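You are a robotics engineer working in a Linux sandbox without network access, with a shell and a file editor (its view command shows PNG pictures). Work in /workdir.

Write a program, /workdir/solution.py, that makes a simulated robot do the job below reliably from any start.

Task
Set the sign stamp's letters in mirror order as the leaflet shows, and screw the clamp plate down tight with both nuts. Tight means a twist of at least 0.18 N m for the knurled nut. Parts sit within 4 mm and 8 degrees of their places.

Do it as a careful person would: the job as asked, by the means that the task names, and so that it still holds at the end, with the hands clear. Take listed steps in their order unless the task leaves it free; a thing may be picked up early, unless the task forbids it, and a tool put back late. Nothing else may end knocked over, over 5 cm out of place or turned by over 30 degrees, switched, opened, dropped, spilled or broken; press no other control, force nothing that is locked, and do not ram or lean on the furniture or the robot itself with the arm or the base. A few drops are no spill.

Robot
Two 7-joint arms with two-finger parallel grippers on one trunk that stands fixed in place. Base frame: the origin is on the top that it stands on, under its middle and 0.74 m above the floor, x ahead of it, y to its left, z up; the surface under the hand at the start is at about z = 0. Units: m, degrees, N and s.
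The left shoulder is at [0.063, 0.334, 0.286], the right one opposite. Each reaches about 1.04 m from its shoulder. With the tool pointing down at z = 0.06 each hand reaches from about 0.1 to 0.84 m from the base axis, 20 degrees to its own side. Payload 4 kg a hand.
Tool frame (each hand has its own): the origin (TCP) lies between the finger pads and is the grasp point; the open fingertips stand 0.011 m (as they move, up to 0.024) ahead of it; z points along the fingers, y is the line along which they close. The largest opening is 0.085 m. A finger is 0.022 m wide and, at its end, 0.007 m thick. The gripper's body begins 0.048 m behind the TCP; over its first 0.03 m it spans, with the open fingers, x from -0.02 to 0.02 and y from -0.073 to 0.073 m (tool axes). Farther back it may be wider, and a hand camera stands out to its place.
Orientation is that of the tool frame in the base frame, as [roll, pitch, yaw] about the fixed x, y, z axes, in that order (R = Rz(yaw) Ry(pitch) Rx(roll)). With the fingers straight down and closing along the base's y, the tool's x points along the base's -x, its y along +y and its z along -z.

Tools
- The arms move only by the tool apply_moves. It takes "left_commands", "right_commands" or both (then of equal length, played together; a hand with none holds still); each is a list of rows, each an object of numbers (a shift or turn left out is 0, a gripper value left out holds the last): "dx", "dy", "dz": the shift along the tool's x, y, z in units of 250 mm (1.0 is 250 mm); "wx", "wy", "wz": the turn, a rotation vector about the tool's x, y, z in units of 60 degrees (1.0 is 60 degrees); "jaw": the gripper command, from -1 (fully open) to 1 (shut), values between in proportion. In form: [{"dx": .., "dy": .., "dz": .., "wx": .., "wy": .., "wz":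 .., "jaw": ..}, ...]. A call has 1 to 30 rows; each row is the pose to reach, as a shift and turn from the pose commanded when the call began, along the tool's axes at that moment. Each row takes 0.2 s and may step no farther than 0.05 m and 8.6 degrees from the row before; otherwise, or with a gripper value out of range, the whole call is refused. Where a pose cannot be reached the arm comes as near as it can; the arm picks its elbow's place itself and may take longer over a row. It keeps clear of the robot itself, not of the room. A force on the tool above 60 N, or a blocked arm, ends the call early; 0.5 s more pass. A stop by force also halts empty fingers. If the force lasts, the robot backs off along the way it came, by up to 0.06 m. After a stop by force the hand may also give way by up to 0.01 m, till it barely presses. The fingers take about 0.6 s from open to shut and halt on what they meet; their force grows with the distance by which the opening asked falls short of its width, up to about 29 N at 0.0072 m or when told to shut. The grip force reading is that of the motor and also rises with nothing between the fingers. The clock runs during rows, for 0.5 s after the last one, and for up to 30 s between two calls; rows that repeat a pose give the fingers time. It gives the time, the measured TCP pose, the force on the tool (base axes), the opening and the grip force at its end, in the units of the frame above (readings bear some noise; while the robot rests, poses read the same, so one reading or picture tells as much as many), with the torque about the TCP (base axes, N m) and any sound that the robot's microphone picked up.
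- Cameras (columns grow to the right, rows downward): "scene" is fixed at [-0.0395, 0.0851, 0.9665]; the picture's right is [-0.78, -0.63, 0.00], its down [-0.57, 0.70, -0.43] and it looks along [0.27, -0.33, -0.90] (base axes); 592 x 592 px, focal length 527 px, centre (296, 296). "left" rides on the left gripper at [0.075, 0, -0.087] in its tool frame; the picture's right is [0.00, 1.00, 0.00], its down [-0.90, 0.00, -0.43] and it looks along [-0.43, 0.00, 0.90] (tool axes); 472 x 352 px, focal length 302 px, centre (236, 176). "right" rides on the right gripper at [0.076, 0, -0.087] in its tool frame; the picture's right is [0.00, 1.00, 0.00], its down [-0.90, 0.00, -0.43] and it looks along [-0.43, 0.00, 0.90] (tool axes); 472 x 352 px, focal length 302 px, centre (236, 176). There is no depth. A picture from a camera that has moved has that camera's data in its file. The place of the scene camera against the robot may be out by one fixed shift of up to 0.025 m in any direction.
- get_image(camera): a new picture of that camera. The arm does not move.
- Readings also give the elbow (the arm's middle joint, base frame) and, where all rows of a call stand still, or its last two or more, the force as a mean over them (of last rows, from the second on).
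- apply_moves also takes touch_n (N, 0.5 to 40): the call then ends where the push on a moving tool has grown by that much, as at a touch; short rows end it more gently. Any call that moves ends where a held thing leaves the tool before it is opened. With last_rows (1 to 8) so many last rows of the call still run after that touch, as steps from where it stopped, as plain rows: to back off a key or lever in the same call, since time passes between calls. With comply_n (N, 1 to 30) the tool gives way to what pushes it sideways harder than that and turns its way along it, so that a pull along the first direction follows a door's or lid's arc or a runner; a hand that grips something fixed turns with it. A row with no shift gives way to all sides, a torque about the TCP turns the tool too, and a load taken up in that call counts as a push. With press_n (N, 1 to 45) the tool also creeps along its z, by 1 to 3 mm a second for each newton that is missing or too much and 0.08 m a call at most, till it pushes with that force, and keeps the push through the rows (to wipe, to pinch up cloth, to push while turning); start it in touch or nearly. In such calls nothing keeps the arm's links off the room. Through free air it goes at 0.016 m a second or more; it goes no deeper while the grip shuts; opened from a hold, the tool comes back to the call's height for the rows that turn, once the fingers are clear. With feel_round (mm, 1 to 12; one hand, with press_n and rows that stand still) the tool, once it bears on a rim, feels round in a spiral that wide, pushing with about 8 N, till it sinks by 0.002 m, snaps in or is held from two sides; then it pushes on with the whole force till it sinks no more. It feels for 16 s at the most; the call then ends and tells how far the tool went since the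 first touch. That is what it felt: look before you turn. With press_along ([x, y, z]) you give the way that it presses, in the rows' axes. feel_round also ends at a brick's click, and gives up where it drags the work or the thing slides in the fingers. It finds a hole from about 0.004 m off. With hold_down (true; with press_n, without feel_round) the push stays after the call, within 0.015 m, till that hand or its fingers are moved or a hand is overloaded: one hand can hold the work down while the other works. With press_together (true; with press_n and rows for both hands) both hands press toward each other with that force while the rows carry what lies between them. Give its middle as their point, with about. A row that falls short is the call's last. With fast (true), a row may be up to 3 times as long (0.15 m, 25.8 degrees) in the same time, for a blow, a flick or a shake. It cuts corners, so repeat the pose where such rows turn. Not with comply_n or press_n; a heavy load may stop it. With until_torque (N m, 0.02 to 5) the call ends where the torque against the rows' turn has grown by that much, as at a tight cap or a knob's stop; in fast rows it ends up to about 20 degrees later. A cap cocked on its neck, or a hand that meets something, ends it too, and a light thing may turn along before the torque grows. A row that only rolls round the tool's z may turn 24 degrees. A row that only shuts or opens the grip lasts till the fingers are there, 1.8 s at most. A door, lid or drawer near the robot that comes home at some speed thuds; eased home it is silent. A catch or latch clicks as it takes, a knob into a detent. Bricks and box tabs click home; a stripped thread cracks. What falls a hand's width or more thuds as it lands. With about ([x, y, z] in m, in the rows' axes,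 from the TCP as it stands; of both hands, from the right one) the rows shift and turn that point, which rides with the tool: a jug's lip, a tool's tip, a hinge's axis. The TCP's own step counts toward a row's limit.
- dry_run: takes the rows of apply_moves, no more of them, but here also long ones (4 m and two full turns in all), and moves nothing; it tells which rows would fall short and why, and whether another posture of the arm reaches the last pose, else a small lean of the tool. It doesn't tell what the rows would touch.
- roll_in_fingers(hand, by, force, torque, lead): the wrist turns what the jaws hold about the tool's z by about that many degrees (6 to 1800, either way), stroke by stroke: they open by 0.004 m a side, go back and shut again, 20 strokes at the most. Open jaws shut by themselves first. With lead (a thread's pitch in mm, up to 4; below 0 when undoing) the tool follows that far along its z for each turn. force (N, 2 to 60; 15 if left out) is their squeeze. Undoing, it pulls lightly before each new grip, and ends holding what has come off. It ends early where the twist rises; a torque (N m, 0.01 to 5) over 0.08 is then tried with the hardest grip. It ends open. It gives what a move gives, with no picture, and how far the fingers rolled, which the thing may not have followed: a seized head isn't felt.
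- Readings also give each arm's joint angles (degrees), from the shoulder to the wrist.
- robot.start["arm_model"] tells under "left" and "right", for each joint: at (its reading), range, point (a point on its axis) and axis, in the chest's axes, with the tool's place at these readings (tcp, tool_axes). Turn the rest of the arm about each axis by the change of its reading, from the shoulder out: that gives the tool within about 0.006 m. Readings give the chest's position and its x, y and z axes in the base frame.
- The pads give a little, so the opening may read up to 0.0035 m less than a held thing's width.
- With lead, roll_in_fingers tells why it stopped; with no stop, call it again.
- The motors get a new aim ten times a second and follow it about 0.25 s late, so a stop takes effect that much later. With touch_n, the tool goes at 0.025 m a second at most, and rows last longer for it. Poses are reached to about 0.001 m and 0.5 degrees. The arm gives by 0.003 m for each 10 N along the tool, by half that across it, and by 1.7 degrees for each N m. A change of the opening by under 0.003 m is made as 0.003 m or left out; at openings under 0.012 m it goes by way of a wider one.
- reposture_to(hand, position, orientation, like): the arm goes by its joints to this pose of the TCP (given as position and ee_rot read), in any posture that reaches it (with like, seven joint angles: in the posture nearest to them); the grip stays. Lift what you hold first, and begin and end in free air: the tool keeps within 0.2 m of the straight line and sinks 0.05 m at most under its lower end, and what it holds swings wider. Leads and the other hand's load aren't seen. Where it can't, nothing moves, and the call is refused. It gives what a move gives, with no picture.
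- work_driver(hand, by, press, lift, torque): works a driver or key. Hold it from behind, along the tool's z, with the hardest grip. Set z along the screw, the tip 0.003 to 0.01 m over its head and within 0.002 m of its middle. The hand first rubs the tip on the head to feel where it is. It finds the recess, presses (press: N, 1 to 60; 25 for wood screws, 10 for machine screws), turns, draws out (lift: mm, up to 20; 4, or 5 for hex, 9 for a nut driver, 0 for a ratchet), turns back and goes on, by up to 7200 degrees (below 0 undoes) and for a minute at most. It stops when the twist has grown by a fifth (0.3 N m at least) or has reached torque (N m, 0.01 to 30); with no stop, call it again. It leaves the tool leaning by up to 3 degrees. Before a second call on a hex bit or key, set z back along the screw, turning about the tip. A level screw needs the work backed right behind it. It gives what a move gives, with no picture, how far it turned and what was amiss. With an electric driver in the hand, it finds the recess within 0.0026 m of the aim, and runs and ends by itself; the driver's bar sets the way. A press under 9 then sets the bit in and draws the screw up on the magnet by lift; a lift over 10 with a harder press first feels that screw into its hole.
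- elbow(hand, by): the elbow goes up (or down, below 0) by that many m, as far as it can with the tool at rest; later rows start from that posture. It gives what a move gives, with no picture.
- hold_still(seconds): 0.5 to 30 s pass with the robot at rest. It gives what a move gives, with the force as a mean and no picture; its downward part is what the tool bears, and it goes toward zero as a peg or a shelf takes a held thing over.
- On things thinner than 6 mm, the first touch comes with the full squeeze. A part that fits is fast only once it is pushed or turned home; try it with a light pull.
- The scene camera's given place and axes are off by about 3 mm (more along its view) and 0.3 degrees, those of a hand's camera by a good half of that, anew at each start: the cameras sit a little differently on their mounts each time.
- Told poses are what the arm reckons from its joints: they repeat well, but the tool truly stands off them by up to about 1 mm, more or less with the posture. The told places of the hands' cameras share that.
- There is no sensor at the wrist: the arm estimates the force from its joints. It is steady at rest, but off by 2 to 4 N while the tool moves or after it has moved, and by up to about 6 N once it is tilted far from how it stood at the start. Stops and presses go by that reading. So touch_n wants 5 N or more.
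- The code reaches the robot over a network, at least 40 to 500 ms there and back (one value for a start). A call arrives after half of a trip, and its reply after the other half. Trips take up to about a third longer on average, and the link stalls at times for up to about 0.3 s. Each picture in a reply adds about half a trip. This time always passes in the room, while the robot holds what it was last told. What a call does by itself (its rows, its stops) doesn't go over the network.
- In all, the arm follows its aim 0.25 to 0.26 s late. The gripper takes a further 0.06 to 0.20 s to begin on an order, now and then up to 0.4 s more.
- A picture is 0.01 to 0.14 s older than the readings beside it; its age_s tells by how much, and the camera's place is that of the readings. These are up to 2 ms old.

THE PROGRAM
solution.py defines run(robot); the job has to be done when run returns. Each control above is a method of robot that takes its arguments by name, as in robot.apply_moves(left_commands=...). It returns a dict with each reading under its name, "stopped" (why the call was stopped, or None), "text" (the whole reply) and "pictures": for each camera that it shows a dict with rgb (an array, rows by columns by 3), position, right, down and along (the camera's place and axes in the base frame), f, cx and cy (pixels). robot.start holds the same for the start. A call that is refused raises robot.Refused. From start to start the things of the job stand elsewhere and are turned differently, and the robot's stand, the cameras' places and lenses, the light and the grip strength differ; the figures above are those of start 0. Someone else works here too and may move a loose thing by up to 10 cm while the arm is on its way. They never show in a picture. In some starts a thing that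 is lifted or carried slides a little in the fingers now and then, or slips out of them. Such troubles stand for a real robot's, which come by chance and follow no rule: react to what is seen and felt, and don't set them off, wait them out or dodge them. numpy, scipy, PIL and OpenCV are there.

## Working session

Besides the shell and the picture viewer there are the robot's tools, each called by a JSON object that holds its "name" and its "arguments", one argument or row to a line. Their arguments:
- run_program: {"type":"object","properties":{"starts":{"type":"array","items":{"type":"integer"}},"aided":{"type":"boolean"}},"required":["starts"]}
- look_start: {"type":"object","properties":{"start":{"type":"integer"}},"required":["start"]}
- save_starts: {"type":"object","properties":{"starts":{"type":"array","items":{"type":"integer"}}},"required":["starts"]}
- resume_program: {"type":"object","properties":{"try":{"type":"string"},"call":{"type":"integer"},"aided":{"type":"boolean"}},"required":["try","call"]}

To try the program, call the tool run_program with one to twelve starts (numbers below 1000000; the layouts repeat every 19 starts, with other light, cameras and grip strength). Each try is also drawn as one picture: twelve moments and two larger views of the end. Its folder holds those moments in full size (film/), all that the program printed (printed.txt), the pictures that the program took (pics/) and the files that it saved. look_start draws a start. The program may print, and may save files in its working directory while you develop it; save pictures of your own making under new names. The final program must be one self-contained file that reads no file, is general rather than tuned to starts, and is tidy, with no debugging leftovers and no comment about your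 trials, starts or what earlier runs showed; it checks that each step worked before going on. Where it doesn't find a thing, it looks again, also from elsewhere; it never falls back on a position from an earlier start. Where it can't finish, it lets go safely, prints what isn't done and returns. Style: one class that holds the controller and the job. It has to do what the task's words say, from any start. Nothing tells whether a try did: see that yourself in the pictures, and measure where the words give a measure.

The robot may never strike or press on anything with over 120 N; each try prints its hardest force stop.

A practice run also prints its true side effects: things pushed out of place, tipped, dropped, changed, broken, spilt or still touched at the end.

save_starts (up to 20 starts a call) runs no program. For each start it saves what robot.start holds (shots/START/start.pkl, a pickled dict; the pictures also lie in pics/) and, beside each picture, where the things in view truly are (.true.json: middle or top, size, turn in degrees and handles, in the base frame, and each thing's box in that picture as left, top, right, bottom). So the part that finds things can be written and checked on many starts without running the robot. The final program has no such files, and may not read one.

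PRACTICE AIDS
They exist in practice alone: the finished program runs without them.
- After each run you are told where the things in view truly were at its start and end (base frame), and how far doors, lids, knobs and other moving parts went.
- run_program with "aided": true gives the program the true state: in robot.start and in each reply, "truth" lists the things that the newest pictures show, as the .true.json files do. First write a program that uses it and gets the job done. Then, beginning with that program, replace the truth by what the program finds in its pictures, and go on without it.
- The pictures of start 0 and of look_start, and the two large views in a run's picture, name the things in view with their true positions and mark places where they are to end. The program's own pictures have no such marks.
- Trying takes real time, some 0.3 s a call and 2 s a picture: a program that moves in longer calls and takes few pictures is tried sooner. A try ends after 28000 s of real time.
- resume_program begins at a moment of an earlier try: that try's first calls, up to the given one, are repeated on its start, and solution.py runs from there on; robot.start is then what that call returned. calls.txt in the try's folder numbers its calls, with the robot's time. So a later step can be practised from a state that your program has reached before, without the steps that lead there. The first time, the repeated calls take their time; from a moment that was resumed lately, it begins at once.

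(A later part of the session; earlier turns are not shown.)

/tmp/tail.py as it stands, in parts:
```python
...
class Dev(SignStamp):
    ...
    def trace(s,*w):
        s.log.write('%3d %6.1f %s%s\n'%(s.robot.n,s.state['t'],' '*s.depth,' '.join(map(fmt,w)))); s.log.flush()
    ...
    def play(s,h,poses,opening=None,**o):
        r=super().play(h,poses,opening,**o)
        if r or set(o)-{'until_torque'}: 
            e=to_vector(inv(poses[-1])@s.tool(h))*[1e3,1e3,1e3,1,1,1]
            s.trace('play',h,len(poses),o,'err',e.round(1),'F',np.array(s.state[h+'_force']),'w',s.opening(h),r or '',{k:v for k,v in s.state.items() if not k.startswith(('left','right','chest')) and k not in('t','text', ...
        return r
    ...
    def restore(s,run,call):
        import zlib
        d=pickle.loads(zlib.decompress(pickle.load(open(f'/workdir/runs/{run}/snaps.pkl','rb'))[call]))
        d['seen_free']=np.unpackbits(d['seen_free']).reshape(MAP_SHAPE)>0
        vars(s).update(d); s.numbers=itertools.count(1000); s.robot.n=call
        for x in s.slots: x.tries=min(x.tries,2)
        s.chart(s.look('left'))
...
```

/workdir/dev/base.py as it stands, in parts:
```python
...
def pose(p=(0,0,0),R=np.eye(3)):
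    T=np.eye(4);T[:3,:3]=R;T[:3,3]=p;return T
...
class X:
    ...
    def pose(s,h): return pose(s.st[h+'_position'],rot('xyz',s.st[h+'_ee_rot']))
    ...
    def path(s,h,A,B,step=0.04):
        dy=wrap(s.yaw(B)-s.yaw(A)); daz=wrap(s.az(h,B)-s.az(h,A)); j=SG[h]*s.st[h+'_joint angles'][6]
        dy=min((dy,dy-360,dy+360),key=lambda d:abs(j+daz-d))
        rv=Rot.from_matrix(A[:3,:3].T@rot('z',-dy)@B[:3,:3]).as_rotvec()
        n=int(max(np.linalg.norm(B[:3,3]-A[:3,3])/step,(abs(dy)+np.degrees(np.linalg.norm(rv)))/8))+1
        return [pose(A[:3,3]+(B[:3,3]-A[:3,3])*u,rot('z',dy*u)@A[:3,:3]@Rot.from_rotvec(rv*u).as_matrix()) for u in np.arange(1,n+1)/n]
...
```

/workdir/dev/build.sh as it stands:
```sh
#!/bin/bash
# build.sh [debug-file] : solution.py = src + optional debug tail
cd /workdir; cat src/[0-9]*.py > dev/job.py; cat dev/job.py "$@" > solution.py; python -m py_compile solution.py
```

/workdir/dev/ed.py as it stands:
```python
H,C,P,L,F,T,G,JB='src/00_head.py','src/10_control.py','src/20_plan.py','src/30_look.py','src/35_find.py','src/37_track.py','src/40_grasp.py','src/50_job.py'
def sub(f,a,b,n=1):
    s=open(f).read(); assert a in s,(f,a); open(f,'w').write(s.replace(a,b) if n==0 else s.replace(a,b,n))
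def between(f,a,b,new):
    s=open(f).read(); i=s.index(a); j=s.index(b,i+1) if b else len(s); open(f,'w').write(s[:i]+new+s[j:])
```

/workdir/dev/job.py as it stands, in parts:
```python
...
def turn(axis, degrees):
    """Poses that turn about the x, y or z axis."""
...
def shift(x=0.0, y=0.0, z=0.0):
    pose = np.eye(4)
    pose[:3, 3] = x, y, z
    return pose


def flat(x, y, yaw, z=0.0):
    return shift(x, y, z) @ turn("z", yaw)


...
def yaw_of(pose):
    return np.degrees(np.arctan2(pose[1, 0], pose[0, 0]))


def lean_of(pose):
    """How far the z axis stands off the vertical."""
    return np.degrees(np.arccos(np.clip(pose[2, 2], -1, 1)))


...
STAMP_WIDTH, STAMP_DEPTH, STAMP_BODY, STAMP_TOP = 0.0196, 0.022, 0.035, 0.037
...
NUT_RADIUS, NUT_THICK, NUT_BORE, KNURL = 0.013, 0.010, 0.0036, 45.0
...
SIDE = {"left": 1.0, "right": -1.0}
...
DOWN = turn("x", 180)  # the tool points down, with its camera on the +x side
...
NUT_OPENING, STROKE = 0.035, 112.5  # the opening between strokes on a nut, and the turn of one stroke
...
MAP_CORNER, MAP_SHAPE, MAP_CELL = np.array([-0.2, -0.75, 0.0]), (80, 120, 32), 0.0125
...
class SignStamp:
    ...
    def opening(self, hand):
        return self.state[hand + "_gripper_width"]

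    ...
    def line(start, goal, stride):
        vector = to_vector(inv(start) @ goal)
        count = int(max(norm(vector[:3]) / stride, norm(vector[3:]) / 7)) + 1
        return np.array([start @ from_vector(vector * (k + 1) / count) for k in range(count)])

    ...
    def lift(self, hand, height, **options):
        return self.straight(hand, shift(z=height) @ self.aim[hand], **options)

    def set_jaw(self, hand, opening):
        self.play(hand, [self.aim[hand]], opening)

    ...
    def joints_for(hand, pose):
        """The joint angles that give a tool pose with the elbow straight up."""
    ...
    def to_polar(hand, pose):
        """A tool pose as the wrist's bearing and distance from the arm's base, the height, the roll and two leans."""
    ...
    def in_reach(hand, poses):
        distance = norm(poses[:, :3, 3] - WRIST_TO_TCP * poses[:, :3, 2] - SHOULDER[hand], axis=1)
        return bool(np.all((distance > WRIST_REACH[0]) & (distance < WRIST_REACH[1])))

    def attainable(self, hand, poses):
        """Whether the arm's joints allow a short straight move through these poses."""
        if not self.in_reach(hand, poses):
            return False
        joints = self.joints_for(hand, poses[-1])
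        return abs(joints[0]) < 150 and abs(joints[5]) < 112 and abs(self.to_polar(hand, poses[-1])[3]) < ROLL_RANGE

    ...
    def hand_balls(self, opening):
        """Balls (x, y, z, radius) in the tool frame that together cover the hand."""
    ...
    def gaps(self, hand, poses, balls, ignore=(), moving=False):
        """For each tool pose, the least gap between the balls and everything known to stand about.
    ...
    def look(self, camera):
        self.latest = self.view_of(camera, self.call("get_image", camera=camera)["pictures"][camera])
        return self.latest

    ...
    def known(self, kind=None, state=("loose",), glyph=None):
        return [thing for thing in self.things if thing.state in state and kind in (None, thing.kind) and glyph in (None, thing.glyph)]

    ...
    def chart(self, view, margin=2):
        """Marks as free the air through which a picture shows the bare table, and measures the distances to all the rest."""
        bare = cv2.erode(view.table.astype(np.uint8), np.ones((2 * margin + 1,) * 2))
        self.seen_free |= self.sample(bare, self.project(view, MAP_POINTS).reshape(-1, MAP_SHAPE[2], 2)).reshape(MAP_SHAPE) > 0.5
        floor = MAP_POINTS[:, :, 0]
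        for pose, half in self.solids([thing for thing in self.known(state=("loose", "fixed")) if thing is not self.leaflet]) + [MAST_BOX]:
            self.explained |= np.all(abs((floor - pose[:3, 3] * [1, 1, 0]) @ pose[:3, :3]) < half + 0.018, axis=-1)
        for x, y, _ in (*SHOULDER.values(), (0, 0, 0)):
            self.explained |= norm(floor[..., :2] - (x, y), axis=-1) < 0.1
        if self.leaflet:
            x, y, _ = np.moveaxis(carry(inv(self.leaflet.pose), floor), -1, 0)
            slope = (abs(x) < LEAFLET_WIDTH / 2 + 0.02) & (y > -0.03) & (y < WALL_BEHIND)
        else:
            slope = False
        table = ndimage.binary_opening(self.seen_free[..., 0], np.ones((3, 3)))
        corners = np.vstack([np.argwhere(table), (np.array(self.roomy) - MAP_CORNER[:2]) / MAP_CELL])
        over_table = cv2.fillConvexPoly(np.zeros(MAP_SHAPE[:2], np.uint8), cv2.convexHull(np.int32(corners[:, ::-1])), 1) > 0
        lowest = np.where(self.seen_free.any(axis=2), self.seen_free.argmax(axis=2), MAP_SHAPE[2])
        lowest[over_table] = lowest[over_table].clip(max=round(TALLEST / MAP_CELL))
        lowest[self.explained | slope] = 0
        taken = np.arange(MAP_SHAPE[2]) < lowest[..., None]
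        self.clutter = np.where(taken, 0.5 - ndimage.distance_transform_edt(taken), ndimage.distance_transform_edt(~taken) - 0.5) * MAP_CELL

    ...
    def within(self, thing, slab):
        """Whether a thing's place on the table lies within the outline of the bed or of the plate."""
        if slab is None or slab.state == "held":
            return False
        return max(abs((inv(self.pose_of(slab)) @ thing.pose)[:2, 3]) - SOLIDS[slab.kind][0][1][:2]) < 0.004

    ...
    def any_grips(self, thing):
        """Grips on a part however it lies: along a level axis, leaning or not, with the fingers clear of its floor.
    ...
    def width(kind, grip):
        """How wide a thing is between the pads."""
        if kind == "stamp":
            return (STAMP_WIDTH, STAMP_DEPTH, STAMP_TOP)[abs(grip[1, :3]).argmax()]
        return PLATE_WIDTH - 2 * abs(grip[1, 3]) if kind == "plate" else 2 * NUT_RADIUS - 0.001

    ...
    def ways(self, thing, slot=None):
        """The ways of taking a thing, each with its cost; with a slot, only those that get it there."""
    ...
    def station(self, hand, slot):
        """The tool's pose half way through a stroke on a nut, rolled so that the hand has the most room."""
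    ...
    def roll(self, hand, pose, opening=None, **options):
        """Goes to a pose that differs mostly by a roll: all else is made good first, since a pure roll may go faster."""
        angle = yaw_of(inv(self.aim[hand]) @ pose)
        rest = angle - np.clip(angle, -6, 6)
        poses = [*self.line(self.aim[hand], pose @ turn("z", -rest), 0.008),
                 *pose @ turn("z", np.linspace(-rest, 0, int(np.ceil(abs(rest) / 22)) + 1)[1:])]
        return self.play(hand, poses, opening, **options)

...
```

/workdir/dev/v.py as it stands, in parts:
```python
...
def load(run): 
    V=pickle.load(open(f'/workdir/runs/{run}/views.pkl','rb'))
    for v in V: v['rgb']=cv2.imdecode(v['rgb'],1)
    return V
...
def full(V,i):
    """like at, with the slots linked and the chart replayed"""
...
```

```bash
cd /workdir; grep -n "" runs/028_start16/log.txt | grep -v STEP | awk -F: '$1>100' | head -50 | cut -c1-200; cat dev/v.py; python - <<'E'
import json,glob
for f in sorted(glob.glob('shots/16/pics/*.true.json'))[:3]:
    print(f)
    for t in json.load(open(f)) if isinstance(json.load(open(f)),list) else json.load(open(f)).get('things',[]):
        print({k:v for k,v in t.items() if k not in ('box',)})
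E
```

```text
101:173  266.9 take way(left stamp:S:loose P(0.1219 -0.2557 0.0403 y60.1 l20.0))
102:175  271.3  play left 10 {'touch_n': 8.0} err [0.4, 0.1, -0.2, 0.4, 0.0, 0.0] F [0.0, -1.4, -0.2] w 0.036  
103:178  275.6 put_aside left the S stamp of the upper row
104:181  277.4  observe left view38 AFIRddnnp
105:181  277.4  grip view38 True [0.2, -0.0, 0.1, 0.1, -0.1, -0.0] sup [0.9018 112]
106:183  282.4  play left 10 {'touch_n': 6.0} err [-1.5, -0.4, -2.8, 0.2, -0.2, -0.1] F [0.0, -1.7, 0.0] w 0.022 stopped in row 10 (left hand): the force on the tool changed by as much as was asked; t
107:187  286.3  observe left view39 AFIRSddnnp
109:190  288.9 observe left view40 AFIRSddnnp
111:190  288.9 take way(left stamp:S:loose P(0.1538 -0.1970 0.0410 y59.7 l0.0))
112:192  293.4  play left 11 {'touch_n': 8.0} err [0.2, 0.0, 0.7, 0.1, 0.3, 0.1] F [-2.7, -1.5, 0.7] w 0.0372  
113:195  297.8 seat_stamp left the S stamp of the upper row
114:198  299.9  grip view41 True [0.5, -1.4, -0.8, 0.2, -0.3, 0.1] sup [0.8373 133]
115:198  299.9  bed view41 True [-0.1, -0.2, -0.0] sup [0.9096 166]
116:200  305.5  play left 15 {'touch_n': 6.0} err [-0.2, 0.1, 0.4, 0.0, 0.0, -0.2] F [-2.2, -0.7, 0.1] w 0.022  
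117:201  306.8  play left 2 {'touch_n': 6.0} err [-0.4, -0.2, 0.8, 0.0, -0.0, -0.0] F [-2.5, -0.4, -0.2] w 0.022  
118:205  310.8 bed view42 True [0.2, 0.1, 0.0] sup [0.9598 199]
119:205  310.8 sits stamp S 1 1 0.9475 111 0.9841 [-1.2, 0.3, 0.0, 0.2, -0.2, 0.3]
121:208  315.0 observe left view43 AFIRddnnp
123:208  315.0 take way(left stamp:daisy:loose P(0.1966 -0.3257 0.0410 y1.2 l0.0))
124:210  319.8  play left 11 {'touch_n': 8.0} err [0.2, 0.3, 0.9, -0.1, -0.1, -0.2] F [-0.4, -1.4, -1.1] w 0.036  
125:213  323.7 seat_stamp left the daisy stamp of the lower row
126:216  327.4  grip view44 True [0.9, -0.8, -1.1, 0.1, 0.1, 0.0] sup [0.9756 109]
127:216  327.4  bed view44 True [-0.2, 0.5, 0.0] sup [0.9103 120]
128:218  332.9  play left 15 {'touch_n': 6.0} err [0.1, -0.2, 0.1, 0.1, -0.1, 0.0] F [0.1, -0.9, -0.9] w 0.022  
129:219  334.3  play left 3 {'touch_n': 6.0} err [-0.5, -0.1, 0.6, 0.0, -0.2, 0.1] F [0.6, -3.0, -1.7] w 0.022  
130:223  338.9 bed view45 True [0.2, -0.0, -0.1] sup [0.942 137]
131:223  338.9 sits stamp daisy 1 1 0.6538 133 0.9622 [-0.7, -0.2, -0.1, 0.5, 0.2, -0.0]
133:223  338.9 nudge stamp:R:loose
134:223  338.9  forget stamp:R:loose
136:223  338.9 look_round
138:223  338.9 survey  0
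139:226  345.0  observe left view46 AFIdnnp
140:229  348.0  observe left view47 AFIdnnp
141:232  351.1  observe left view48 AFIdnnp
142:235  354.5  observe left view49 AFIdnnp
143:238  360.8  elbow left dt 2.7 44.7 -> 21.4 moved 0.0004243 
144:239  360.8  observe left view50 AFIdnnp
145:239  360.8  park left
146:244  368.0  observe right view51 AFIdnnp
147:247  371.3  observe right view52 AFIdnnp
148:250  374.3  observe right view53 AFIdnnp
149:253  377.7  observe right view54 AFIdnnp
150:256  381.8  observe right view55 AFIRdnnp
151:256  381.8 nudge stamp:R:loose
152:256  381.8  forget stamp:R:loose
154:256  381.8 look_round
156:256  381.8 survey  0
157:259  387.6  observe right view56 AFIdnnp
158:262  390.9  observe right view57 AFIdnnp
159:265  393.9  observe right view58 AFIdnnp
import sys,pickle,cv2,numpy as np
sys.path.insert(0,'/workdir/dev')
from job import *
np.set_printoptions(precision=3,suppress=True,linewidth=200)
NS=SimpleNamespace
def load(run): 
    V=pickle.load(open(f'/workdir/runs/{run}/views.pkl','rb'))
    for v in V: v['rgb']=cv2.imdecode(v['rgb'],1)
    return V
class Fake:
    def __init__(s,st): s.start=st
def at(V,i,things=True):
    """job + view in the state of picture i"""
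    v=V[i]; J=SignStamp(Fake(v['state'])); J.mount=dict(v['mount']); J.table_tint=dict(v['tint'])
    if things:
        J.things=[NS(**t) for t in v['things']]
        for t in J.things:
            if t.kind in('bed','plate','leaflet'): setattr(J,t.kind,t)
            if t.state=='held': J.held[t.hand]=t
    w=J.view_of(v['hand'],v); w.rgb=v['rgb']; return J,w
def full(V,i):
    """like at, with the slots linked and the chart replayed"""
    J,w=at(V,i); J.calibrated=set(SIDE)
    for t in J.things:
        if hasattr(t,'slot'): t.slot=next(q for q in J.slots if np.allclose(q.place,t.slot.place))
    for k in range(i+1):
        K,u=at(V,k); K.seen_free,K.explained=J.seen_free,J.explained
        if k==0:
            for h in SIDE: J.roomy+=list(carry(K.tool(h),K.hand_balls(FULL_OPENING)[:,:3])[:,:2])
        K.roomy=J.roomy
        if k in(i,) or not any(K.held.values()): K.chart(u,2 if u.camera in SIDE else 14)
    J.clutter=K.clutter; return J,w
def sheet(ims,cols,name='a'):
    ims=list(ims)
    while len(ims)%cols: ims.append(ims[0]*0)
    cv2.imwrite(f'/workdir/dev/{name}.png',np.vstack([np.hstack(ims[i:i+cols]) for i in range(0,len(ims),cols)]))
def label(im,t): im=np.ascontiguousarray(im); cv2.putText(im,str(t),(3,13),0,.45,(255,255,0),1); return im
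if __name__=='__main__':
    V=load(sys.argv[1]); sc=float(sys.argv[4])
    sheet([label(cv2.resize(V[i]['rgb'][...,::-1],(int(472*sc),int(352*sc)),interpolation=cv2.INTER_CUBIC),i) for i in eval(sys.argv[2])],int(sys.argv[3]))
shots/16/pics/000_left.true.json
{'name': 'type bed', 'centre': [0.252, -0.065, 0.018], 'size': [0.244, 0.09, 0.037], 'yaw': -89.0, 'tilt': 0, 'foot_top_z': [0.0, 0.037]}
{'name': 'letter s stamp', 'centre': [0.122, -0.258, 0.019], 'size': [0.02, 0.03, 0.037], 'yaw': -120.0, 'tilt': 0, 'foot_top_z': [0.0, 0.037]}
{'name': 'letter p stamp', 'centre': [0.382, 0.079, 0.019], 'size': [0.02, 0.03, 0.037], 'yaw': -71.0, 'tilt': 0, 'foot_top_z': [0.0, 0.037]}
{'name': 'letter r stamp', 'centre': [0.243, -0.415, 0.019], 'size': [0.02, 0.03, 0.037], 'yaw': -168.0, 'tilt': 0, 'foot_top_z': [0.0, 0.037]}
{'name': 'letter i stamp', 'centre': [0.206, 0.187, 0.019], 'size': [0.02, 0.03, 0.037], 'yaw': -171.0, 'tilt': 0, 'foot_top_z': [0.0, 0.037]}
{'name': 'letter n stamp', 'centre': [0.079, -0.088, 0.019], 'size': [0.02, 0.03, 0.037], 'yaw': 25.0, 'tilt': 0, 'foot_top_z': [0.0, 0.037]}
{'name': 'letter g stamp', 'centre': [0.271, -0.277, 0.019], 'size': [0.02, 0.03, 0.037], 'yaw': 24.0, 'tilt': 0, 'foot_top_z': [0.0, 0.037]}
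{'name': 'daisy stamp', 'centre': [0.084, 0.062, 0.019], 'size': [0.02, 0.03, 0.037], 'yaw': -9.0, 'tilt': 0, 'foot_top_z': [0.0, 0.037]}
{'name': 'letter f stamp', 'centre': [0.4, 0.12, 0.019], 'size': [0.02, 0.03, 0.037], 'yaw': 92.0, 'tilt': 0, 'foot_top_z': [0.0, 0.037]}
{'name': 'letter a stamp', 'centre': [0.364, 0.178, 0.019], 'size': [0.02, 0.03, 0.037], 'yaw': 36.0, 'tilt': 0, 'foot_top_z': [0.0, 0.037]}
{'name': 'letter i stamp', 'centre': [0.445, 0.255, 0.019], 'size': [0.02, 0.03, 0.037], 'yaw': 176.0, 'tilt': 0, 'foot_top_z': [0.0, 0.037]}
{'name': 'letter r stamp', 'centre': [-0.016, -0.36, 0.019], 'size': [0.02, 0.03, 0.037], 'yaw': 158.0, 'tilt': 0, 'foot_top_z': [0.0, 0.037]}
{'name': 'daisy stamp', 'centre': [0.203, -0.323, 0.019], 'size': [0.02, 0.03, 0.037], 'yaw': -178.0, 'tilt': 0, 'foot_top_z': [0.0, 0.037]}
{'name': 'clamp plate', 'centre': [0.363, -0.121, 0.017], 'size': [0.232, 0.082, 0.006], 'yaw': -87.0, 'tilt': 0, 'foot_top_z': [0.014, 0.02]}
{'name': 'knurled nut', 'centre': [0.206, 0.123, 0.005], 'size': [0.026, 0.026, 0.01], 'yaw': 50.0, 'tilt': 0, 'foot_top_z': [0.0, 0.01]}
{'name': 'knurled nut', 'centre': [0.025, -0.139, 0.005], 'size': [0.026, 0.026, 0.01], 'yaw': -50.0, 'tilt': 0, 'foot_top_z': [0.0, 0.01]}
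shots/16/pics/000_right.true.json
{'name': 'type bed', 'centre': [0.252, -0.065, 0.018], 'size': [0.244, 0.09, 0.037], 'yaw': -89.0, 'tilt': 0, 'foot_top_z': [0.0, 0.037]}
{'name': 'letter s stamp', 'centre': [0.122, -0.258, 0.019], 'size': [0.02, 0.03, 0.037], 'yaw': -120.0, 'tilt': 0, 'foot_top_z': [0.0, 0.037]}
{'name': 'letter p stamp', 'centre': [0.382, 0.079, 0.019], 'size': [0.02, 0.03, 0.037], 'yaw': -71.0, 'tilt': 0, 'foot_top_z': [0.0, 0.037]}
{'name': 'letter r stamp', 'centre': [0.243, -0.415, 0.019], 'size': [0.02, 0.03, 0.037], 'yaw': -168.0, 'tilt': 0, 'foot_top_z': [0.0, 0.037]}
{'name': 'letter i stamp', 'centre': [0.206, 0.187, 0.019], 'size': [0.02, 0.03, 0.037], 'yaw': -171.0, 'tilt': 0, 'foot_top_z': [0.0, 0.037]}
{'name': 'letter n stamp', 'centre': [0.079, -0.088, 0.019], 'size': [0.02, 0.03, 0.037], 'yaw': 25.0, 'tilt': 0, 'foot_top_z': [0.0, 0.037]}
{'name': 'letter g stamp', 'centre': [0.271, -0.277, 0.019], 'size': [0.02, 0.03, 0.037], 'yaw': 24.0, 'tilt': 0, 'foot_top_z': [0.0, 0.037]}
{'name': 'daisy stamp', 'centre': [0.084, 0.062, 0.019], 'size': [0.02, 0.03, 0.037], 'yaw': -9.0, 'tilt': 0, 'foot_top_z': [0.0, 0.037]}
{'name': 'letter f stamp', 'centre': [0.4, 0.12, 0.019], 'size': [0.02, 0.03, 0.037], 'yaw': 92.0, 'tilt': 0, 'foot_top_z': [0.0, 0.037]}
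{'name': 'letter a stamp', 'centre': [0.364, 0.178, 0.019], 'size': [0.02, 0.03, 0.037], 'yaw': 36.0, 'tilt': 0, 'foot_top_z': [0.0, 0.037]}
{'name': 'letter i stamp', 'centre': [0.445, 0.255, 0.019], 'size': [0.02, 0.03, 0.037], 'yaw': 176.0, 'tilt': 0, 'foot_top_z': [0.0, 0.037]}
{'name': 'letter r stamp', 'centre': [-0.016, -0.36, 0.019], 'size': [0.02, 0.03, 0.037], 'yaw': 158.0, 'tilt': 0, 'foot_top_z': [0.0, 0.037]}
{'name': 'daisy stamp', 'centre': [0.203, -0.323, 0.019], 'size': [0.02, 0.03, 0.037], 'yaw': -178.0, 'tilt': 0, 'foot_top_z': [0.0, 0.037]}
{'name': 'clamp plate', 'centre': [0.363, -0.121, 0.017], 'size': [0.232, 0.082, 0.006], 'yaw': -87.0, 'tilt': 0, 'foot_top_z': [0.014, 0.02]}
{'name': 'knurled nut', 'centre': [0.206, 0.123, 0.005], 'size': [0.026, 0.026, 0.01], 'yaw': 50.0, 'tilt': 0, 'foot_top_z': [0.0, 0.01]}
{'name': 'knurled nut', 'centre': [0.025, -0.139, 0.005], 'size': [0.026, 0.026, 0.01], 'yaw': -50.0, 'tilt': 0, 'foot_top_z': [0.0, 0.01]}
shots/16/pics/000_scene.true.json
{'name': 'type bed', 'centre': [0.252, -0.065, 0.018], 'size': [0.244, 0.09, 0.037], 'yaw': -89.0, 'tilt': 0, 'foot_top_z': [0.0, 0.037]}
{'name': 'letter s stamp', 'centre': [0.122, -0.258, 0.019], 'size': [0.02, 0.03, 0.037], 'yaw': -120.0, 'tilt': 0, 'foot_top_z': [0.0, 0.037]}
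{'name': 'letter p stamp', 'centre': [0.382, 0.079, 0.019], 'size': [0.02, 0.03, 0.037], 'yaw': -71.0, 'tilt': 0, 'foot_top_z': [0.0, 0.037]}
{'name': 'letter r stamp', 'centre': [0.243, -0.415, 0.019], 'size': [0.02, 0.03, 0.037], 'yaw': -168.0, 'tilt': 0, 'foot_top_z': [0.0, 0.037]}
{'name': 'letter i stamp', 'centre': [0.206, 0.187, 0.019], 'size': [0.02, 0.03, 0.037], 'yaw': -171.0, 'tilt': 0, 'foot_top_z': [0.0, 0.037]}
{'name': 'letter n stamp', 'centre': [0.079, -0.088, 0.019], 'size': [0.02, 0.03, 0.037], 'yaw': 25.0, 'tilt': 0, 'foot_top_z': [0.0, 0.037]}
{'name': 'letter g stamp', 'centre': [0.271, -0.277, 0.019], 'size': [0.02, 0.03, 0.037], 'yaw': 24.0, 'tilt': 0, 'foot_top_z': [0.0, 0.037]}
{'name': 'daisy stamp', 'centre': [0.084, 0.062, 0.019], 'size': [0.02, 0.03, 0.037], 'yaw': -9.0, 'tilt': 0, 'foot_top_z': [0.0, 0.037]}
{'name': 'letter f stamp', 'centre': [0.4, 0.12, 0.019], 'size': [0.02, 0.03, 0.037], 'yaw': 92.0, 'tilt': 0, 'foot_top_z': [0.0, 0.037]}
{'name': 'letter a stamp', 'centre': [0.364, 0.178, 0.019], 'size': [0.02, 0.03, 0.037], 'yaw': 36.0, 'tilt': 0, 'foot_top_z': [0.0, 0.037]}
{'name': 'letter i stamp', 'centre': [0.445, 0.255, 0.019], 'size': [0.02, 0.03, 0.037], 'yaw': 176.0, 'tilt': 0, 'foot_top_z': [0.0, 0.037]}
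{'name': 'letter r stamp', 'centre': [-0.016, -0.36, 0.019], 'size': [0.02, 0.03, 0.037], 'yaw': 158.0, 'tilt': 0, 'foot_top_z': [0.0, 0.037]}
{'name': 'daisy stamp', 'centre': [0.203, -0.323, 0.019], 'size': [0.02, 0.03, 0.037], 'yaw': -178.0, 'tilt': 0, 'foot_top_z': [0.0, 0.037]}
{'name': 'clamp plate', 'centre': [0.363, -0.121, 0.017], 'size': [0.232, 0.082, 0.006], 'yaw': -87.0, 'tilt': 0, 'foot_top_z': [0.014, 0.02]}
{'name': 'knurled nut', 'centre': [0.206, 0.123, 0.005], 'size': [0.026, 0.026, 0.01], 'yaw': 50.0, 'tilt': 0, 'foot_top_z': [0.0, 0.01]}
{'name': 'knurled nut', 'centre': [0.025, -0.139, 0.005], 'size': [0.026, 0.026, 0.01], 'yaw': -50.0, 'tilt': 0, 'foot_top_z': [0.0, 0.01]}
```

View /workdir/runs/028_start16/film.png

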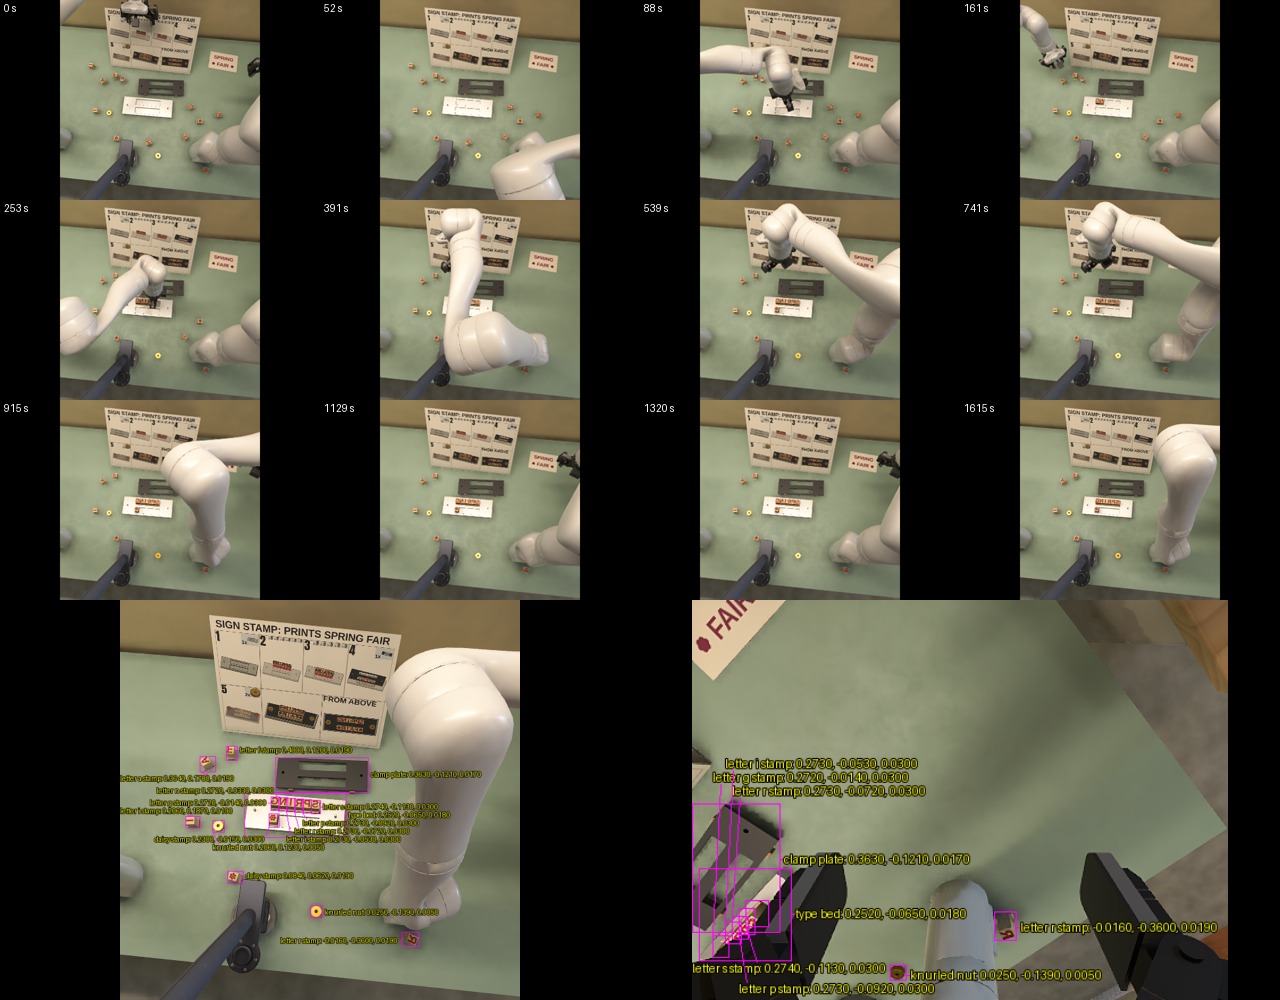

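```bash
cd /workdir; cat > dev/t27.py <<'E'
import sys; sys.path.insert(0,'/workdir/dev')
from v import *
V=load('028_start16'); J,w=full(V,45)
R=[t for t in J.known('stamp',glyph='R')][0]
print(R.pose[:3,3],yaw_of(R.pose),R.blur)
for grip in J.any_grips(R):
    grasp=R.pose@inv(grip); hover=grasp@shift(z=-0.06); width=J.width('stamp',grip); balls=J.hand_balls(width+0.014)
    for hand in SIDE:
        poses=np.array([hover,*J.line(hover,grasp,0.012)])
        if not J.in_reach(hand,poses): continue
        c=J.clutter; g1=J.gaps(hand,poses,balls,[R]); J.clutter=None; g2=J.gaps(hand,poses,balls,[R]); J.clutter=c
        print(hand,round(lean_of(grasp@DOWN)),J.to_polar(hand,grasp)[:4],J.joints_for(hand,grasp).round(),J.attainable(hand,poses),g1.min().round(4),g1[0].round(4),g2.min().round(4))
print(len(list(J.ways(R))))
im=np.zeros(MAP_SHAPE[:2]+(3,),np.uint8)
h=(J.clutter<0).sum(2)*8; im[...,0]=h.clip(0,255); im[...,1]=J.seen_free[...,0]*160; im[...,2]=J.explained*160
cv2.imwrite('dev/a.png',cv2.resize(im[::-1,::-1],None,fx=7,fy=7,interpolation=0))
E
bash dev/build.sh dev/dbg.py; python dev/t27.py
```

```text
[-0.017 -0.36   0.   ] 159.65740752829538 0.0017897764677271273
left 0 [-96.351   0.694   0.041 -13.991] [96. 69.  0. 37.  0. 74. 14.] True -0.0457 -0.0457 -0.0457
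left 20 [-93.76    0.588   0.04  -16.583] [ 94.  55.   0.  74. -11.  32.  25.] True -0.0638 -0.0638 -0.0638
left 35 [-91.404   0.517   0.039 -18.938] [ 91.  52.   0.  92. -76.  11.  91.] True -0.06 -0.0542 -0.06
left 48 [-89.228   0.466   0.037 -21.115] [ 89.  54.   0. 102.  36. -27. -18.] True -0.0551 -0.0356 -0.0551
right 48 [-122.202    0.3      0.037   11.86 ] [-122.   50.    0.  134.   13.   44.   -1.] True 0.0003 0.0003 0.0025
left 0 [-96.431   0.698   0.041 -13.912] [96. 70.  0. 35.  0. 75. 14.] True -0.0429 -0.0429 -0.0429
left 0 [-96.271   0.69    0.041 -14.072] [96. 68.  0. 39.  0. 73. 14.] True -0.0483 -0.0483 -0.0483
left 0 [-96.351   0.694   0.041 166.009] [  96.   69.    0.   37.    0.   74. -166.] True -0.0713 -0.0713 -0.0713
left 20 [-93.76    0.588   0.04  163.417] [  94.   55.    0.   74.  -11.   32. -155.] True -0.0604 -0.0604 -0.0604
left 35 [-91.404   0.517   0.039 161.062] [ 91.  52.   0.  92. -76.  11. -89.] True -0.06 -0.0432 -0.06
right 48 [-122.202    0.3      0.037 -168.14 ] [-122.   50.    0.  134.   13.   44.  179.] True 0.0003 0.0003 0.0025
left 48 [-89.228   0.466   0.037 158.885] [ 89.  54.   0. 102.  36. -27. 162.] True -0.0551 -0.0356 -0.0551
left 0 [-96.271   0.69    0.041 165.928] [  96.   68.    0.   39.    0.   73. -166.] True -0.071 -0.071 -0.071
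left 0 [-96.431   0.698   0.041 166.088] [  96.   70.    0.   35.    0.   75. -166.] True -0.0713 -0.0713 -0.0713
left 0 [-96.351   0.694   0.041  76.009] [ 96.  69.   0.  37.   0.  74. -76.] True -0.0778 -0.0778 -0.0778
left 20 [-105.434    0.676    0.04    85.091] [105.  67.   0.  46.  22.  67. -94.] True -0.0192 -0.0166 -0.0192
left 35 [-111.755    0.674    0.039   91.413] [ 112.   69.    0.   48.   38.   69. -107.] True -0.0004 -0.0004 0.0034
right 35 [172.169   0.252   0.039 167.488] [ 172.   41.    0.  143.  -14.   31. -178.] False -0.0004 -0.0004 0.0034
left 48 [-116.371    0.677    0.037   96.029] [ 116.   74.    0.   46.   50.   75. -117.] True -0.0013 -0.0013 0.0032
right 48 [169.954   0.305   0.037 169.704] [ 170.   50.    0.  133.  -11.   45. -179.] False -0.0013 -0.0013 0.0032
left 0 [-96.031   0.695   0.041  75.689] [ 96.  69.   0.  37.   0.  74. -76.] True -0.0784 -0.0784 -0.0784
left 0 [-96.672   0.693   0.041  76.33 ] [ 97.  69.   0.  38.   0.  74. -76.] True -0.0768 -0.0768 -0.0768
left 0 [ -96.351    0.694    0.041 -103.991] [ 96.  69.   0.  37.   0.  74. 104.] True -0.0457 -0.0457 -0.0457
left 20 [-105.434    0.676    0.04   -94.909] [105.  67.   0.  46.  22.  67.  86.] True 0.0003 0.0004 0.0041
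left 35 [-111.755    0.674    0.039  -88.587] [112.  69.   0.  48.  38.  69.  73.] True -0.0004 -0.0004 0.0034
right 35 [172.169   0.252   0.039 -12.512] [172.  41.   0. 143. -14.  31.   2.] False -0.0004 -0.0004 0.0034
left 48 [-116.371    0.677    0.037  -83.971] [116.  74.   0.  46.  50.  75.  63.] True -0.0013 -0.0013 0.0032
right 48 [169.954   0.305   0.037 -10.296] [170.  50.   0. 133. -11.  45.   1.] False -0.0013 -0.0013 0.0032
left 0 [ -96.672    0.693    0.041 -103.67 ] [ 97.  69.   0.  38.   0.  74. 104.] True -0.0426 -0.0426 -0.0426
left 0 [ -96.031    0.695    0.041 -104.311] [ 96.  69.   0.  37.   0.  74. 104.] True -0.0486 -0.0486 -0.0486
0
```

View /workdir/dev/a.png

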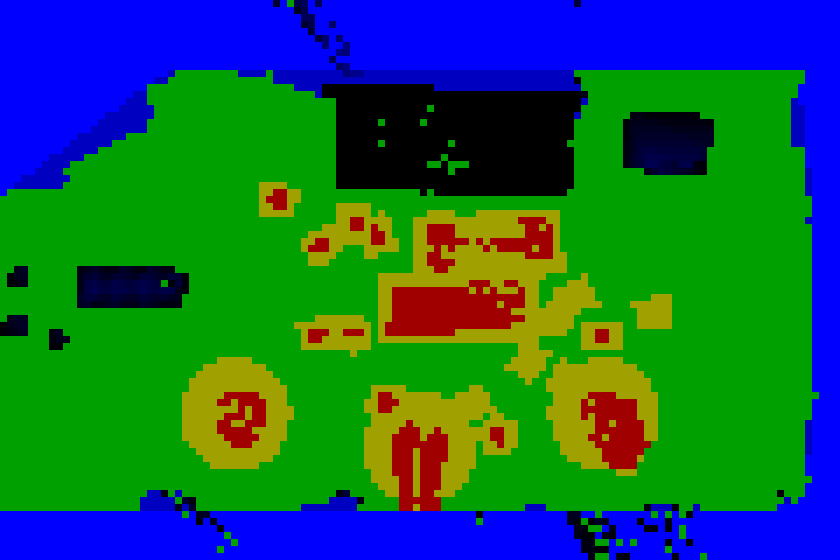

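```bash
cd /workdir; python - <<'E'
import cv2,numpy as np
ims=[cv2.resize(cv2.imread(f'shots/{i}/pics/000_scene.png'),(300,300),interpolation=cv2.INTER_AREA) for i in range(19)]
for i,m in enumerate(ims): cv2.putText(m,str(i),(3,13),0,.5,(0,255,255),1)
ims.append(ims[0]*0)
cv2.imwrite('dev/a.png',np.vstack([np.hstack(ims[i:i+5]) for i in range(0,20,5)]))
E
```

```text
(no output)
```

View /workdir/dev/a.png

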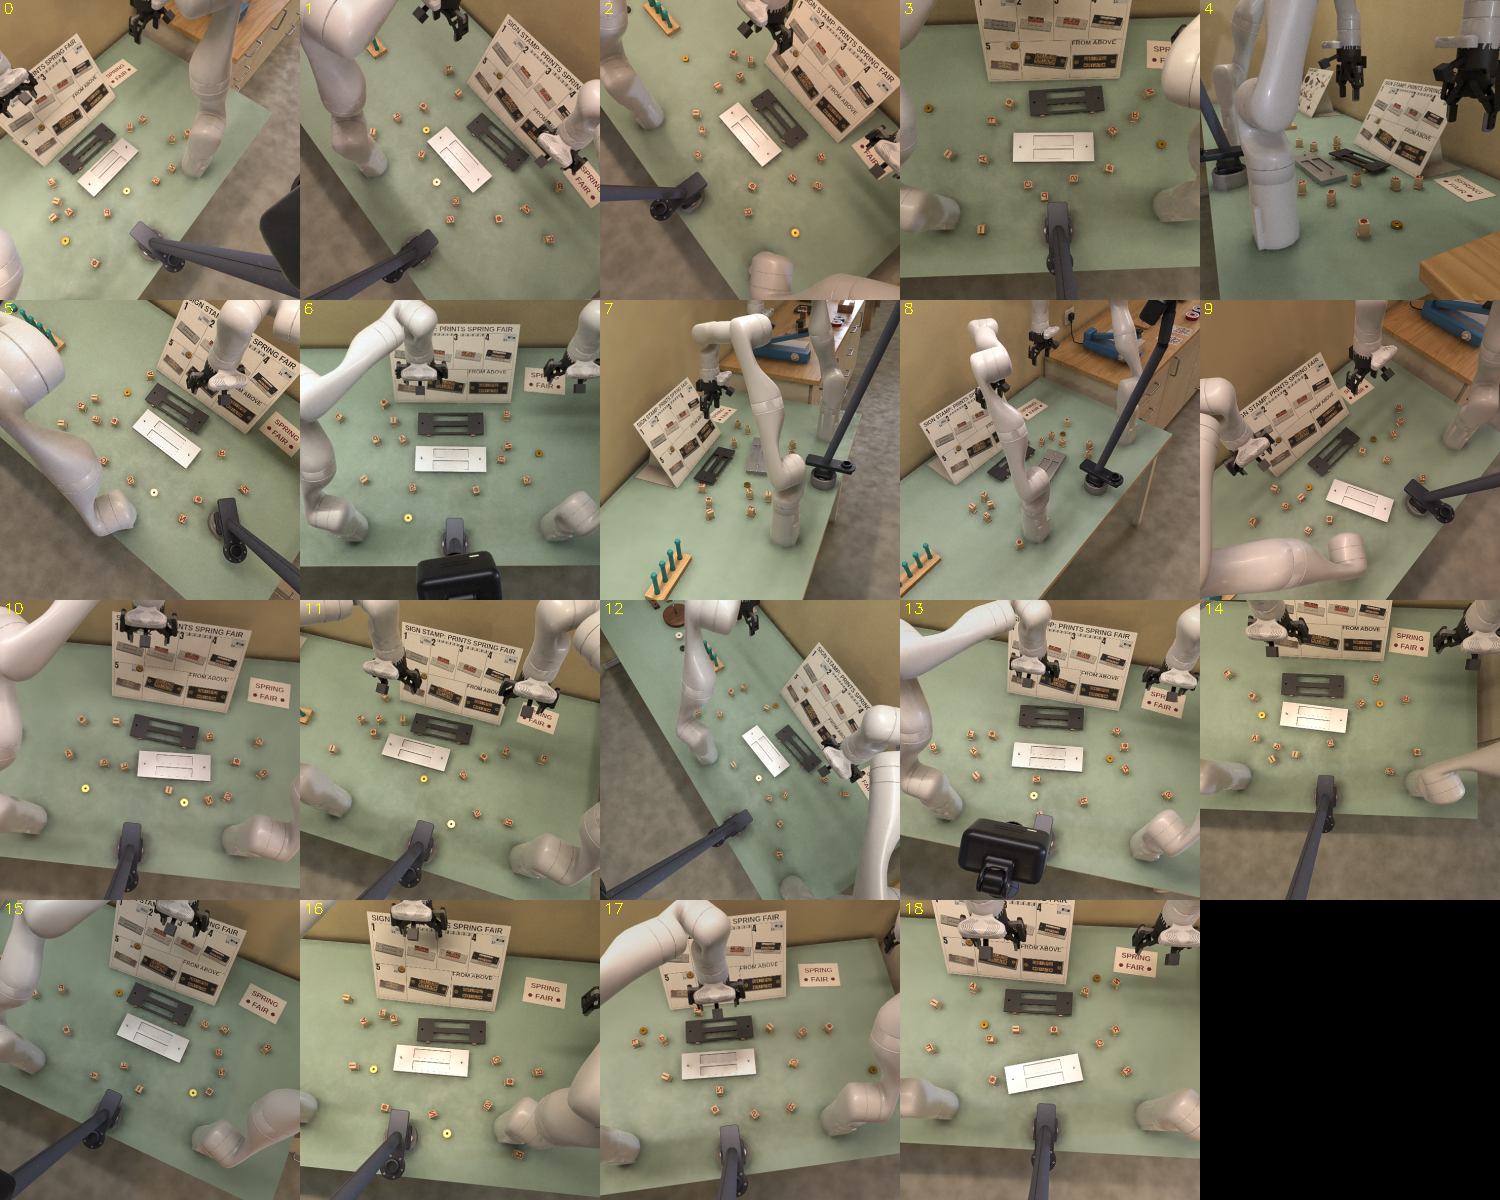

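```bash
cd /workdir; cp -r src src_ctx8a; python - <<'E'
import sys; sys.path.insert(0,'dev')
from ed import *
sub(T,"""        lowest[self.explained | slope] = 0
""","""        behind = (floor[..., 0] < -0.05) & over_table[round(-MAP_CORNER[0] / MAP_CELL)]  # the robot stands at the table's near edge
        lowest[behind] = lowest[behind].clip(max=round(STAMP_TOP / MAP_CELL))
        lowest[self.explained | slope] = 0
""")
sub(P,"abs(joints[0]) < 150","abs(joints[0]) < 170")
E
bash dev/build.sh dev/dbg.py; python dev/t27.py | grep right
cat > dev/t28.py <<'E'
import sys; sys.path.insert(0,'/workdir/dev')
from v import *
V=load(sys.argv[1]); J,w=full(V,int(sys.argv[2])); kind=sys.argv[3]
R=J.known(kind)[0]
for t in J.known():
    if t is not R and t.kind!='plate': t.state='gone'
xs=np.arange(0.22,-0.1,-0.02); ys=np.arange(0.5,-0.51,-0.02)
print('     '+''.join('%d'%(abs(round(y*100))//10) for y in ys))
for x in xs:
    row=''
    for y in ys:
        n=0
        R.pose=flat(x,y,0)
        if J.within(R,J.bed) or J.gaps('left',[flat(x,y,0,0.02)],np.array([(0,0,0,0.013)]),[R])[0]<0.003: row+=' '; continue
        for yaw in (0,45,90,135) if kind=='stamp' else (0,):
            R.pose=flat(x,y,yaw); n+=not any(J.ways(R))
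        row+='.1234'[n]
    print('%5.2f'%x+row,flush=True)
E
(time python dev/t28.py 028_start16 45 stamp) 2>&1 | tail -22
```

```text
right 48 [-122.202    0.3      0.037   11.86 ] [-122.   50.    0.  134.   13.   44.   -1.] True 0.0025 0.0375 0.0025
right 48 [-122.202    0.3      0.037 -168.14 ] [-122.   50.    0.  134.   13.   44.  179.] True 0.0025 0.04 0.0025
right 35 [172.169   0.252   0.039 167.488] [ 172.   41.    0.  143.  -14.   31. -178.] False 0.0034 0.0182 0.0034
right 48 [169.954   0.305   0.037 169.704] [ 170.   50.    0.  133.  -11.   45. -179.] True 0.0032 0.04 0.0032
right 35 [172.169   0.252   0.039 -12.512] [172.  41.   0. 143. -14.  31.   2.] False 0.0034 0.0342 0.0034
right 48 [169.954   0.305   0.037 -10.296] [170.  50.   0. 133. -11.  45.   1.] True 0.0025 0.0261 0.0032
     544444333332222211111000000000111112222233333444445
 0.22......................              ...............
 0.20......................              ...............
 0.18...................................................
 0.16...................................................
 0.14...................................................
 0.12......2    .............................    2......
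 0.10......      ...........................      ......
 0.08.....2      2.........................2      2.....
 0.06.....       2..........1   1..........       2.....
 0.04.....2      2..........     ..........2      2.....
 0.02......      ..........       ..........      ......
 0.00......2    ...........       ...........    2......
-0.02......................       ......................
-0.04.......................     .......................
-0.06.......................2   2.......................
-0.08     ............    ..............................

real	0m37.078s
user	0m32.241s
sys	0m0.404s
```

```bash
cd /workdir; cat dev/x6.py; grep -E "STEP|stroke|turn_down|seat_nut|nut at" runs/028_start44/log.txt | awk '$1>=440' | cut -c1-120; cat dev/t26.py
```

```text
RUN,CALL='025_start11',382
DROPS=[(0.02,0.01,10,0.055),(0,-0.045,0,0.07),(0.09,0.03,35,0.08),(0.003,0.002,0,0.06),(0,0,0,0.02)]
class X(Dev):
    def get_ready(s): s.restore(RUN,CALL)
    def count_try(s,slot): pass
    def seat_plate(s,h,slot):
        if not DROPS: return super().seat_plate(h,slot)
        x,y,a,z=DROPS.pop(0); place=flat(x,y,a)@slot.place
        if s.bring(h,place,0.075):
            s.hold_at(h,place,max(z,.032),stride=.008)
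            if z<.03: s.wriggle(h,place,(.031,.026),.0013,72); s.wriggle(h,place,(.026,.021),.0007,24)
            s.trace('DROP',x,y,a,z); s.set_jaw(h,.085); s.lift(h,.03,stride=.008); s.set_jaw(h,0.04)
            s.holds(h)
        return False
Dev=X
442  761.3 STEP
447  769.8 seat_nut right the right nut
452  777.4  nut at [0.0002, -0.0005, 0.0063]
457  784.9 STEP
457  784.9 turn_down nut:None:set
466  800.4  stroke 0 -56.25 24.8 24.5 [-0.2, 0.4, -0.1] 53.1
470  807.3  stroke 1 -78.75 23.9 23.9 [-0.2, 0.1, -0.2] 33.8
474  814.0  stroke 2 -56.25 23.9 23.9 [-0.3, 0.3, -0.7] 44.1
478  820.8  stroke 3 -78.75 23.9 23.9 [-0.2, 0.2, -0.6] 27.8
482  827.1  stroke 4 -56.25 23.9 23.9 [-0.4, 0.4, -0.7] 40.1
486  833.9  stroke 5 -78.75 23.9 23.9 [-0.2, 0.3, -0.5] 27.5
490  840.7  stroke 6 -56.25 23.9 23.9 [-0.3, 0.1, -0.5] 42.1
494  847.5  stroke 7 -78.75 23.9 23.9 [-0.3, 0.1, -0.3] 26.1
498  853.9  stroke 8 -56.25 23.9 23.9 [-0.3, 0.3, 0.2] 39.2
502  860.6  stroke 9 -78.75 23.9 23.9 [0.3, -0.0, 0.1] 26.5
506  867.1  stroke 10 -56.25 23.9 23.9 [-0.4, -0.0, 0.0] 39.3
510  874.3  stroke 11 -78.75 23.9 23.9 [0.4, -0.1, -0.4] 27.5
514  880.7  stroke 12 -56.25 23.9 23.9 [0.2, 0.3, 0.1] 40.1
518  888.1  stroke 13 -78.75 23.9 23.9 [-0.5, -0.0, -0.3] 26.3
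522  894.7  stroke 14 -56.25 23.9 23.9 [0.5, -0.0, -0.4] 36.3
526  902.0  stroke 15 -78.75 23.9 23.9 [-0.1, -0.0, -0.4] 24.3
530  908.5  stroke 16 -56.25 23.9 23.9 [0.3, -0.1, -0.6] 32.3
534  915.4  stroke 17 -78.75 23.9 23.9 [-0.0, 0.2, 0.0] 23.6
538  921.7  stroke 18 -56.25 23.9 25.6 [-0.0, -0.3, -0.1] 29
542  928.6  stroke 19 -67.5 25.9 23.9 [0.3, 0.1, -0.4] 22.2
546  935.8  stroke 20 -45 23.9 25.2 [0.1, 0.1, 0.4] 31.6
547  937.5 STEP
547  937.5 turn_down nut:None:set
550  942.2 STEP
560  959.0 STEP
560  959.0 turn_down nut:None:set
569  977.0  stroke 0 -56.25 25.9 24.8 [-0.1, -0.0, 0.2] 43.3
573  984.4  stroke 1 -67.5 25.6 25.6 [0.2, 0.3, -0.1] 27.5
577  992.2  stroke 2 -78.75 23.9 24.8 [-0.1, 0.4, 0.3] 24.9
581  999.2  stroke 3 -45 25.6 24.8 [-0.4, -0.4, 0.1] 35.1
585 1007.1  stroke 4 -56.25 24.8 25.6 [1.2, -2.0, -0.1] 32.1
589 1015.4  stroke 5 -67.5 24.8 25.6 [-0.5, -0.1, -0.4] 21.2
593 1023.5  stroke 6 -78.75 25.9 24.5 [-0.2, 0.2, -0.5] 18.1
597 1031.7  stroke 7 -56.25 24.5 25.9 [1.0, -1.8, 0.0] 42.1
601 1040.2  stroke 8 -67.5 24.8 25.6 [-0.5, -0.4, 0.1] 24.6
605 1047.1  stroke 9 -78.75 25.9 24.5 [-0.2, -0.0, -0.3] 21.3
609 1055.6  stroke 10 -56.25 24.5 25.9 [-0.4, -0.3, -0.4] 42.1
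610 1057.3 STEP
621 1075.1 STEP
import pickle,glob,numpy as np,sys,re
for f in sorted(glob.glob('/workdir/runs/*/views.pkl')):
    r=f.split('/')[-2]
    if r[:3] not in sys.argv[1:]: continue
    V=pickle.load(open(f,'rb')); F={'left':[],'right':[]}; Y=[]
    for v in V:
        for t in v['things']:
            if t['state']=='held' and t['kind']=='stamp': F[t['hand']].append(v['state'][t['hand']+'_finger_force'])
        if any(t['kind']=='plate' and t['state']=='set' for t in v['things']):
            Y+=[t['yaw'] for t in v.get('truth') or () if 'bed' in t['name']]
    L=open(f[:-9]+'log.txt').read(); n=[len(re.findall('stroke',p)) for p in L.split('turn_down')[1:]]
    if Y: print(r,{k:round(float(np.median(x)),1) for k,x in F.items() if x},'bed turn',round(Y[-1]-Y[0],1),'strokes',n,re.findall(r'seat_nut (\w+)',L))
```

```bash
cd /workdir; cat > dev/x7.py <<'E'
RUN,CALL='028_start44',457
class X(Dev):
    def get_ready(s): s.restore(RUN,CALL)
    def stroke2(s,hand,start,ask):
        s.roll(hand, start, NUT_OPENING)
        s.play(hand, [start, start, start], ask)
        before=s.opening(hand); f=s.state[hand+'_finger_force']; m0=s.state[hand+'_moment'][2]
        s.roll(hand, start @ turn("z", STROKE), until_torque=0.9)
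        after=s.opening(hand); f2=s.state[hand+'_finger_force']; m1=s.state[hand+'_moment'][2]
        s.set_jaw(hand, NUT_OPENING)
        s.trace('S2 ask',ask*1e3,'w',before*1e3,after*1e3,'F',f,f2,'M',m0,m1,s.state[hand+'_moment'][2])
        return before,after
    def tighten(s,hand,station):
        angle=-STROKE/2
        for ask in [0,25,24,23,22,21,20,19,18,17,16,0]+[22.5]*16:
            before,after=s.stroke2(hand,station@turn('z',angle),ask/1e3)
            angle += STROKE + KNURL / 4 * (after > 2 * NUT_RADIUS - 0.0014)
            angle = (angle + (STROKE + KNURL) / 2) % KNURL - (STROKE + KNURL) / 2
        s.lift(hand,0.1); s.look(hand)
        raise RuntimeError('test over')
Dev=X
E
cat dev/dbg.py dev/x7.py > /tmp/tail.py && bash dev/build.sh /tmp/tail.py
```

```text
(no output)
```

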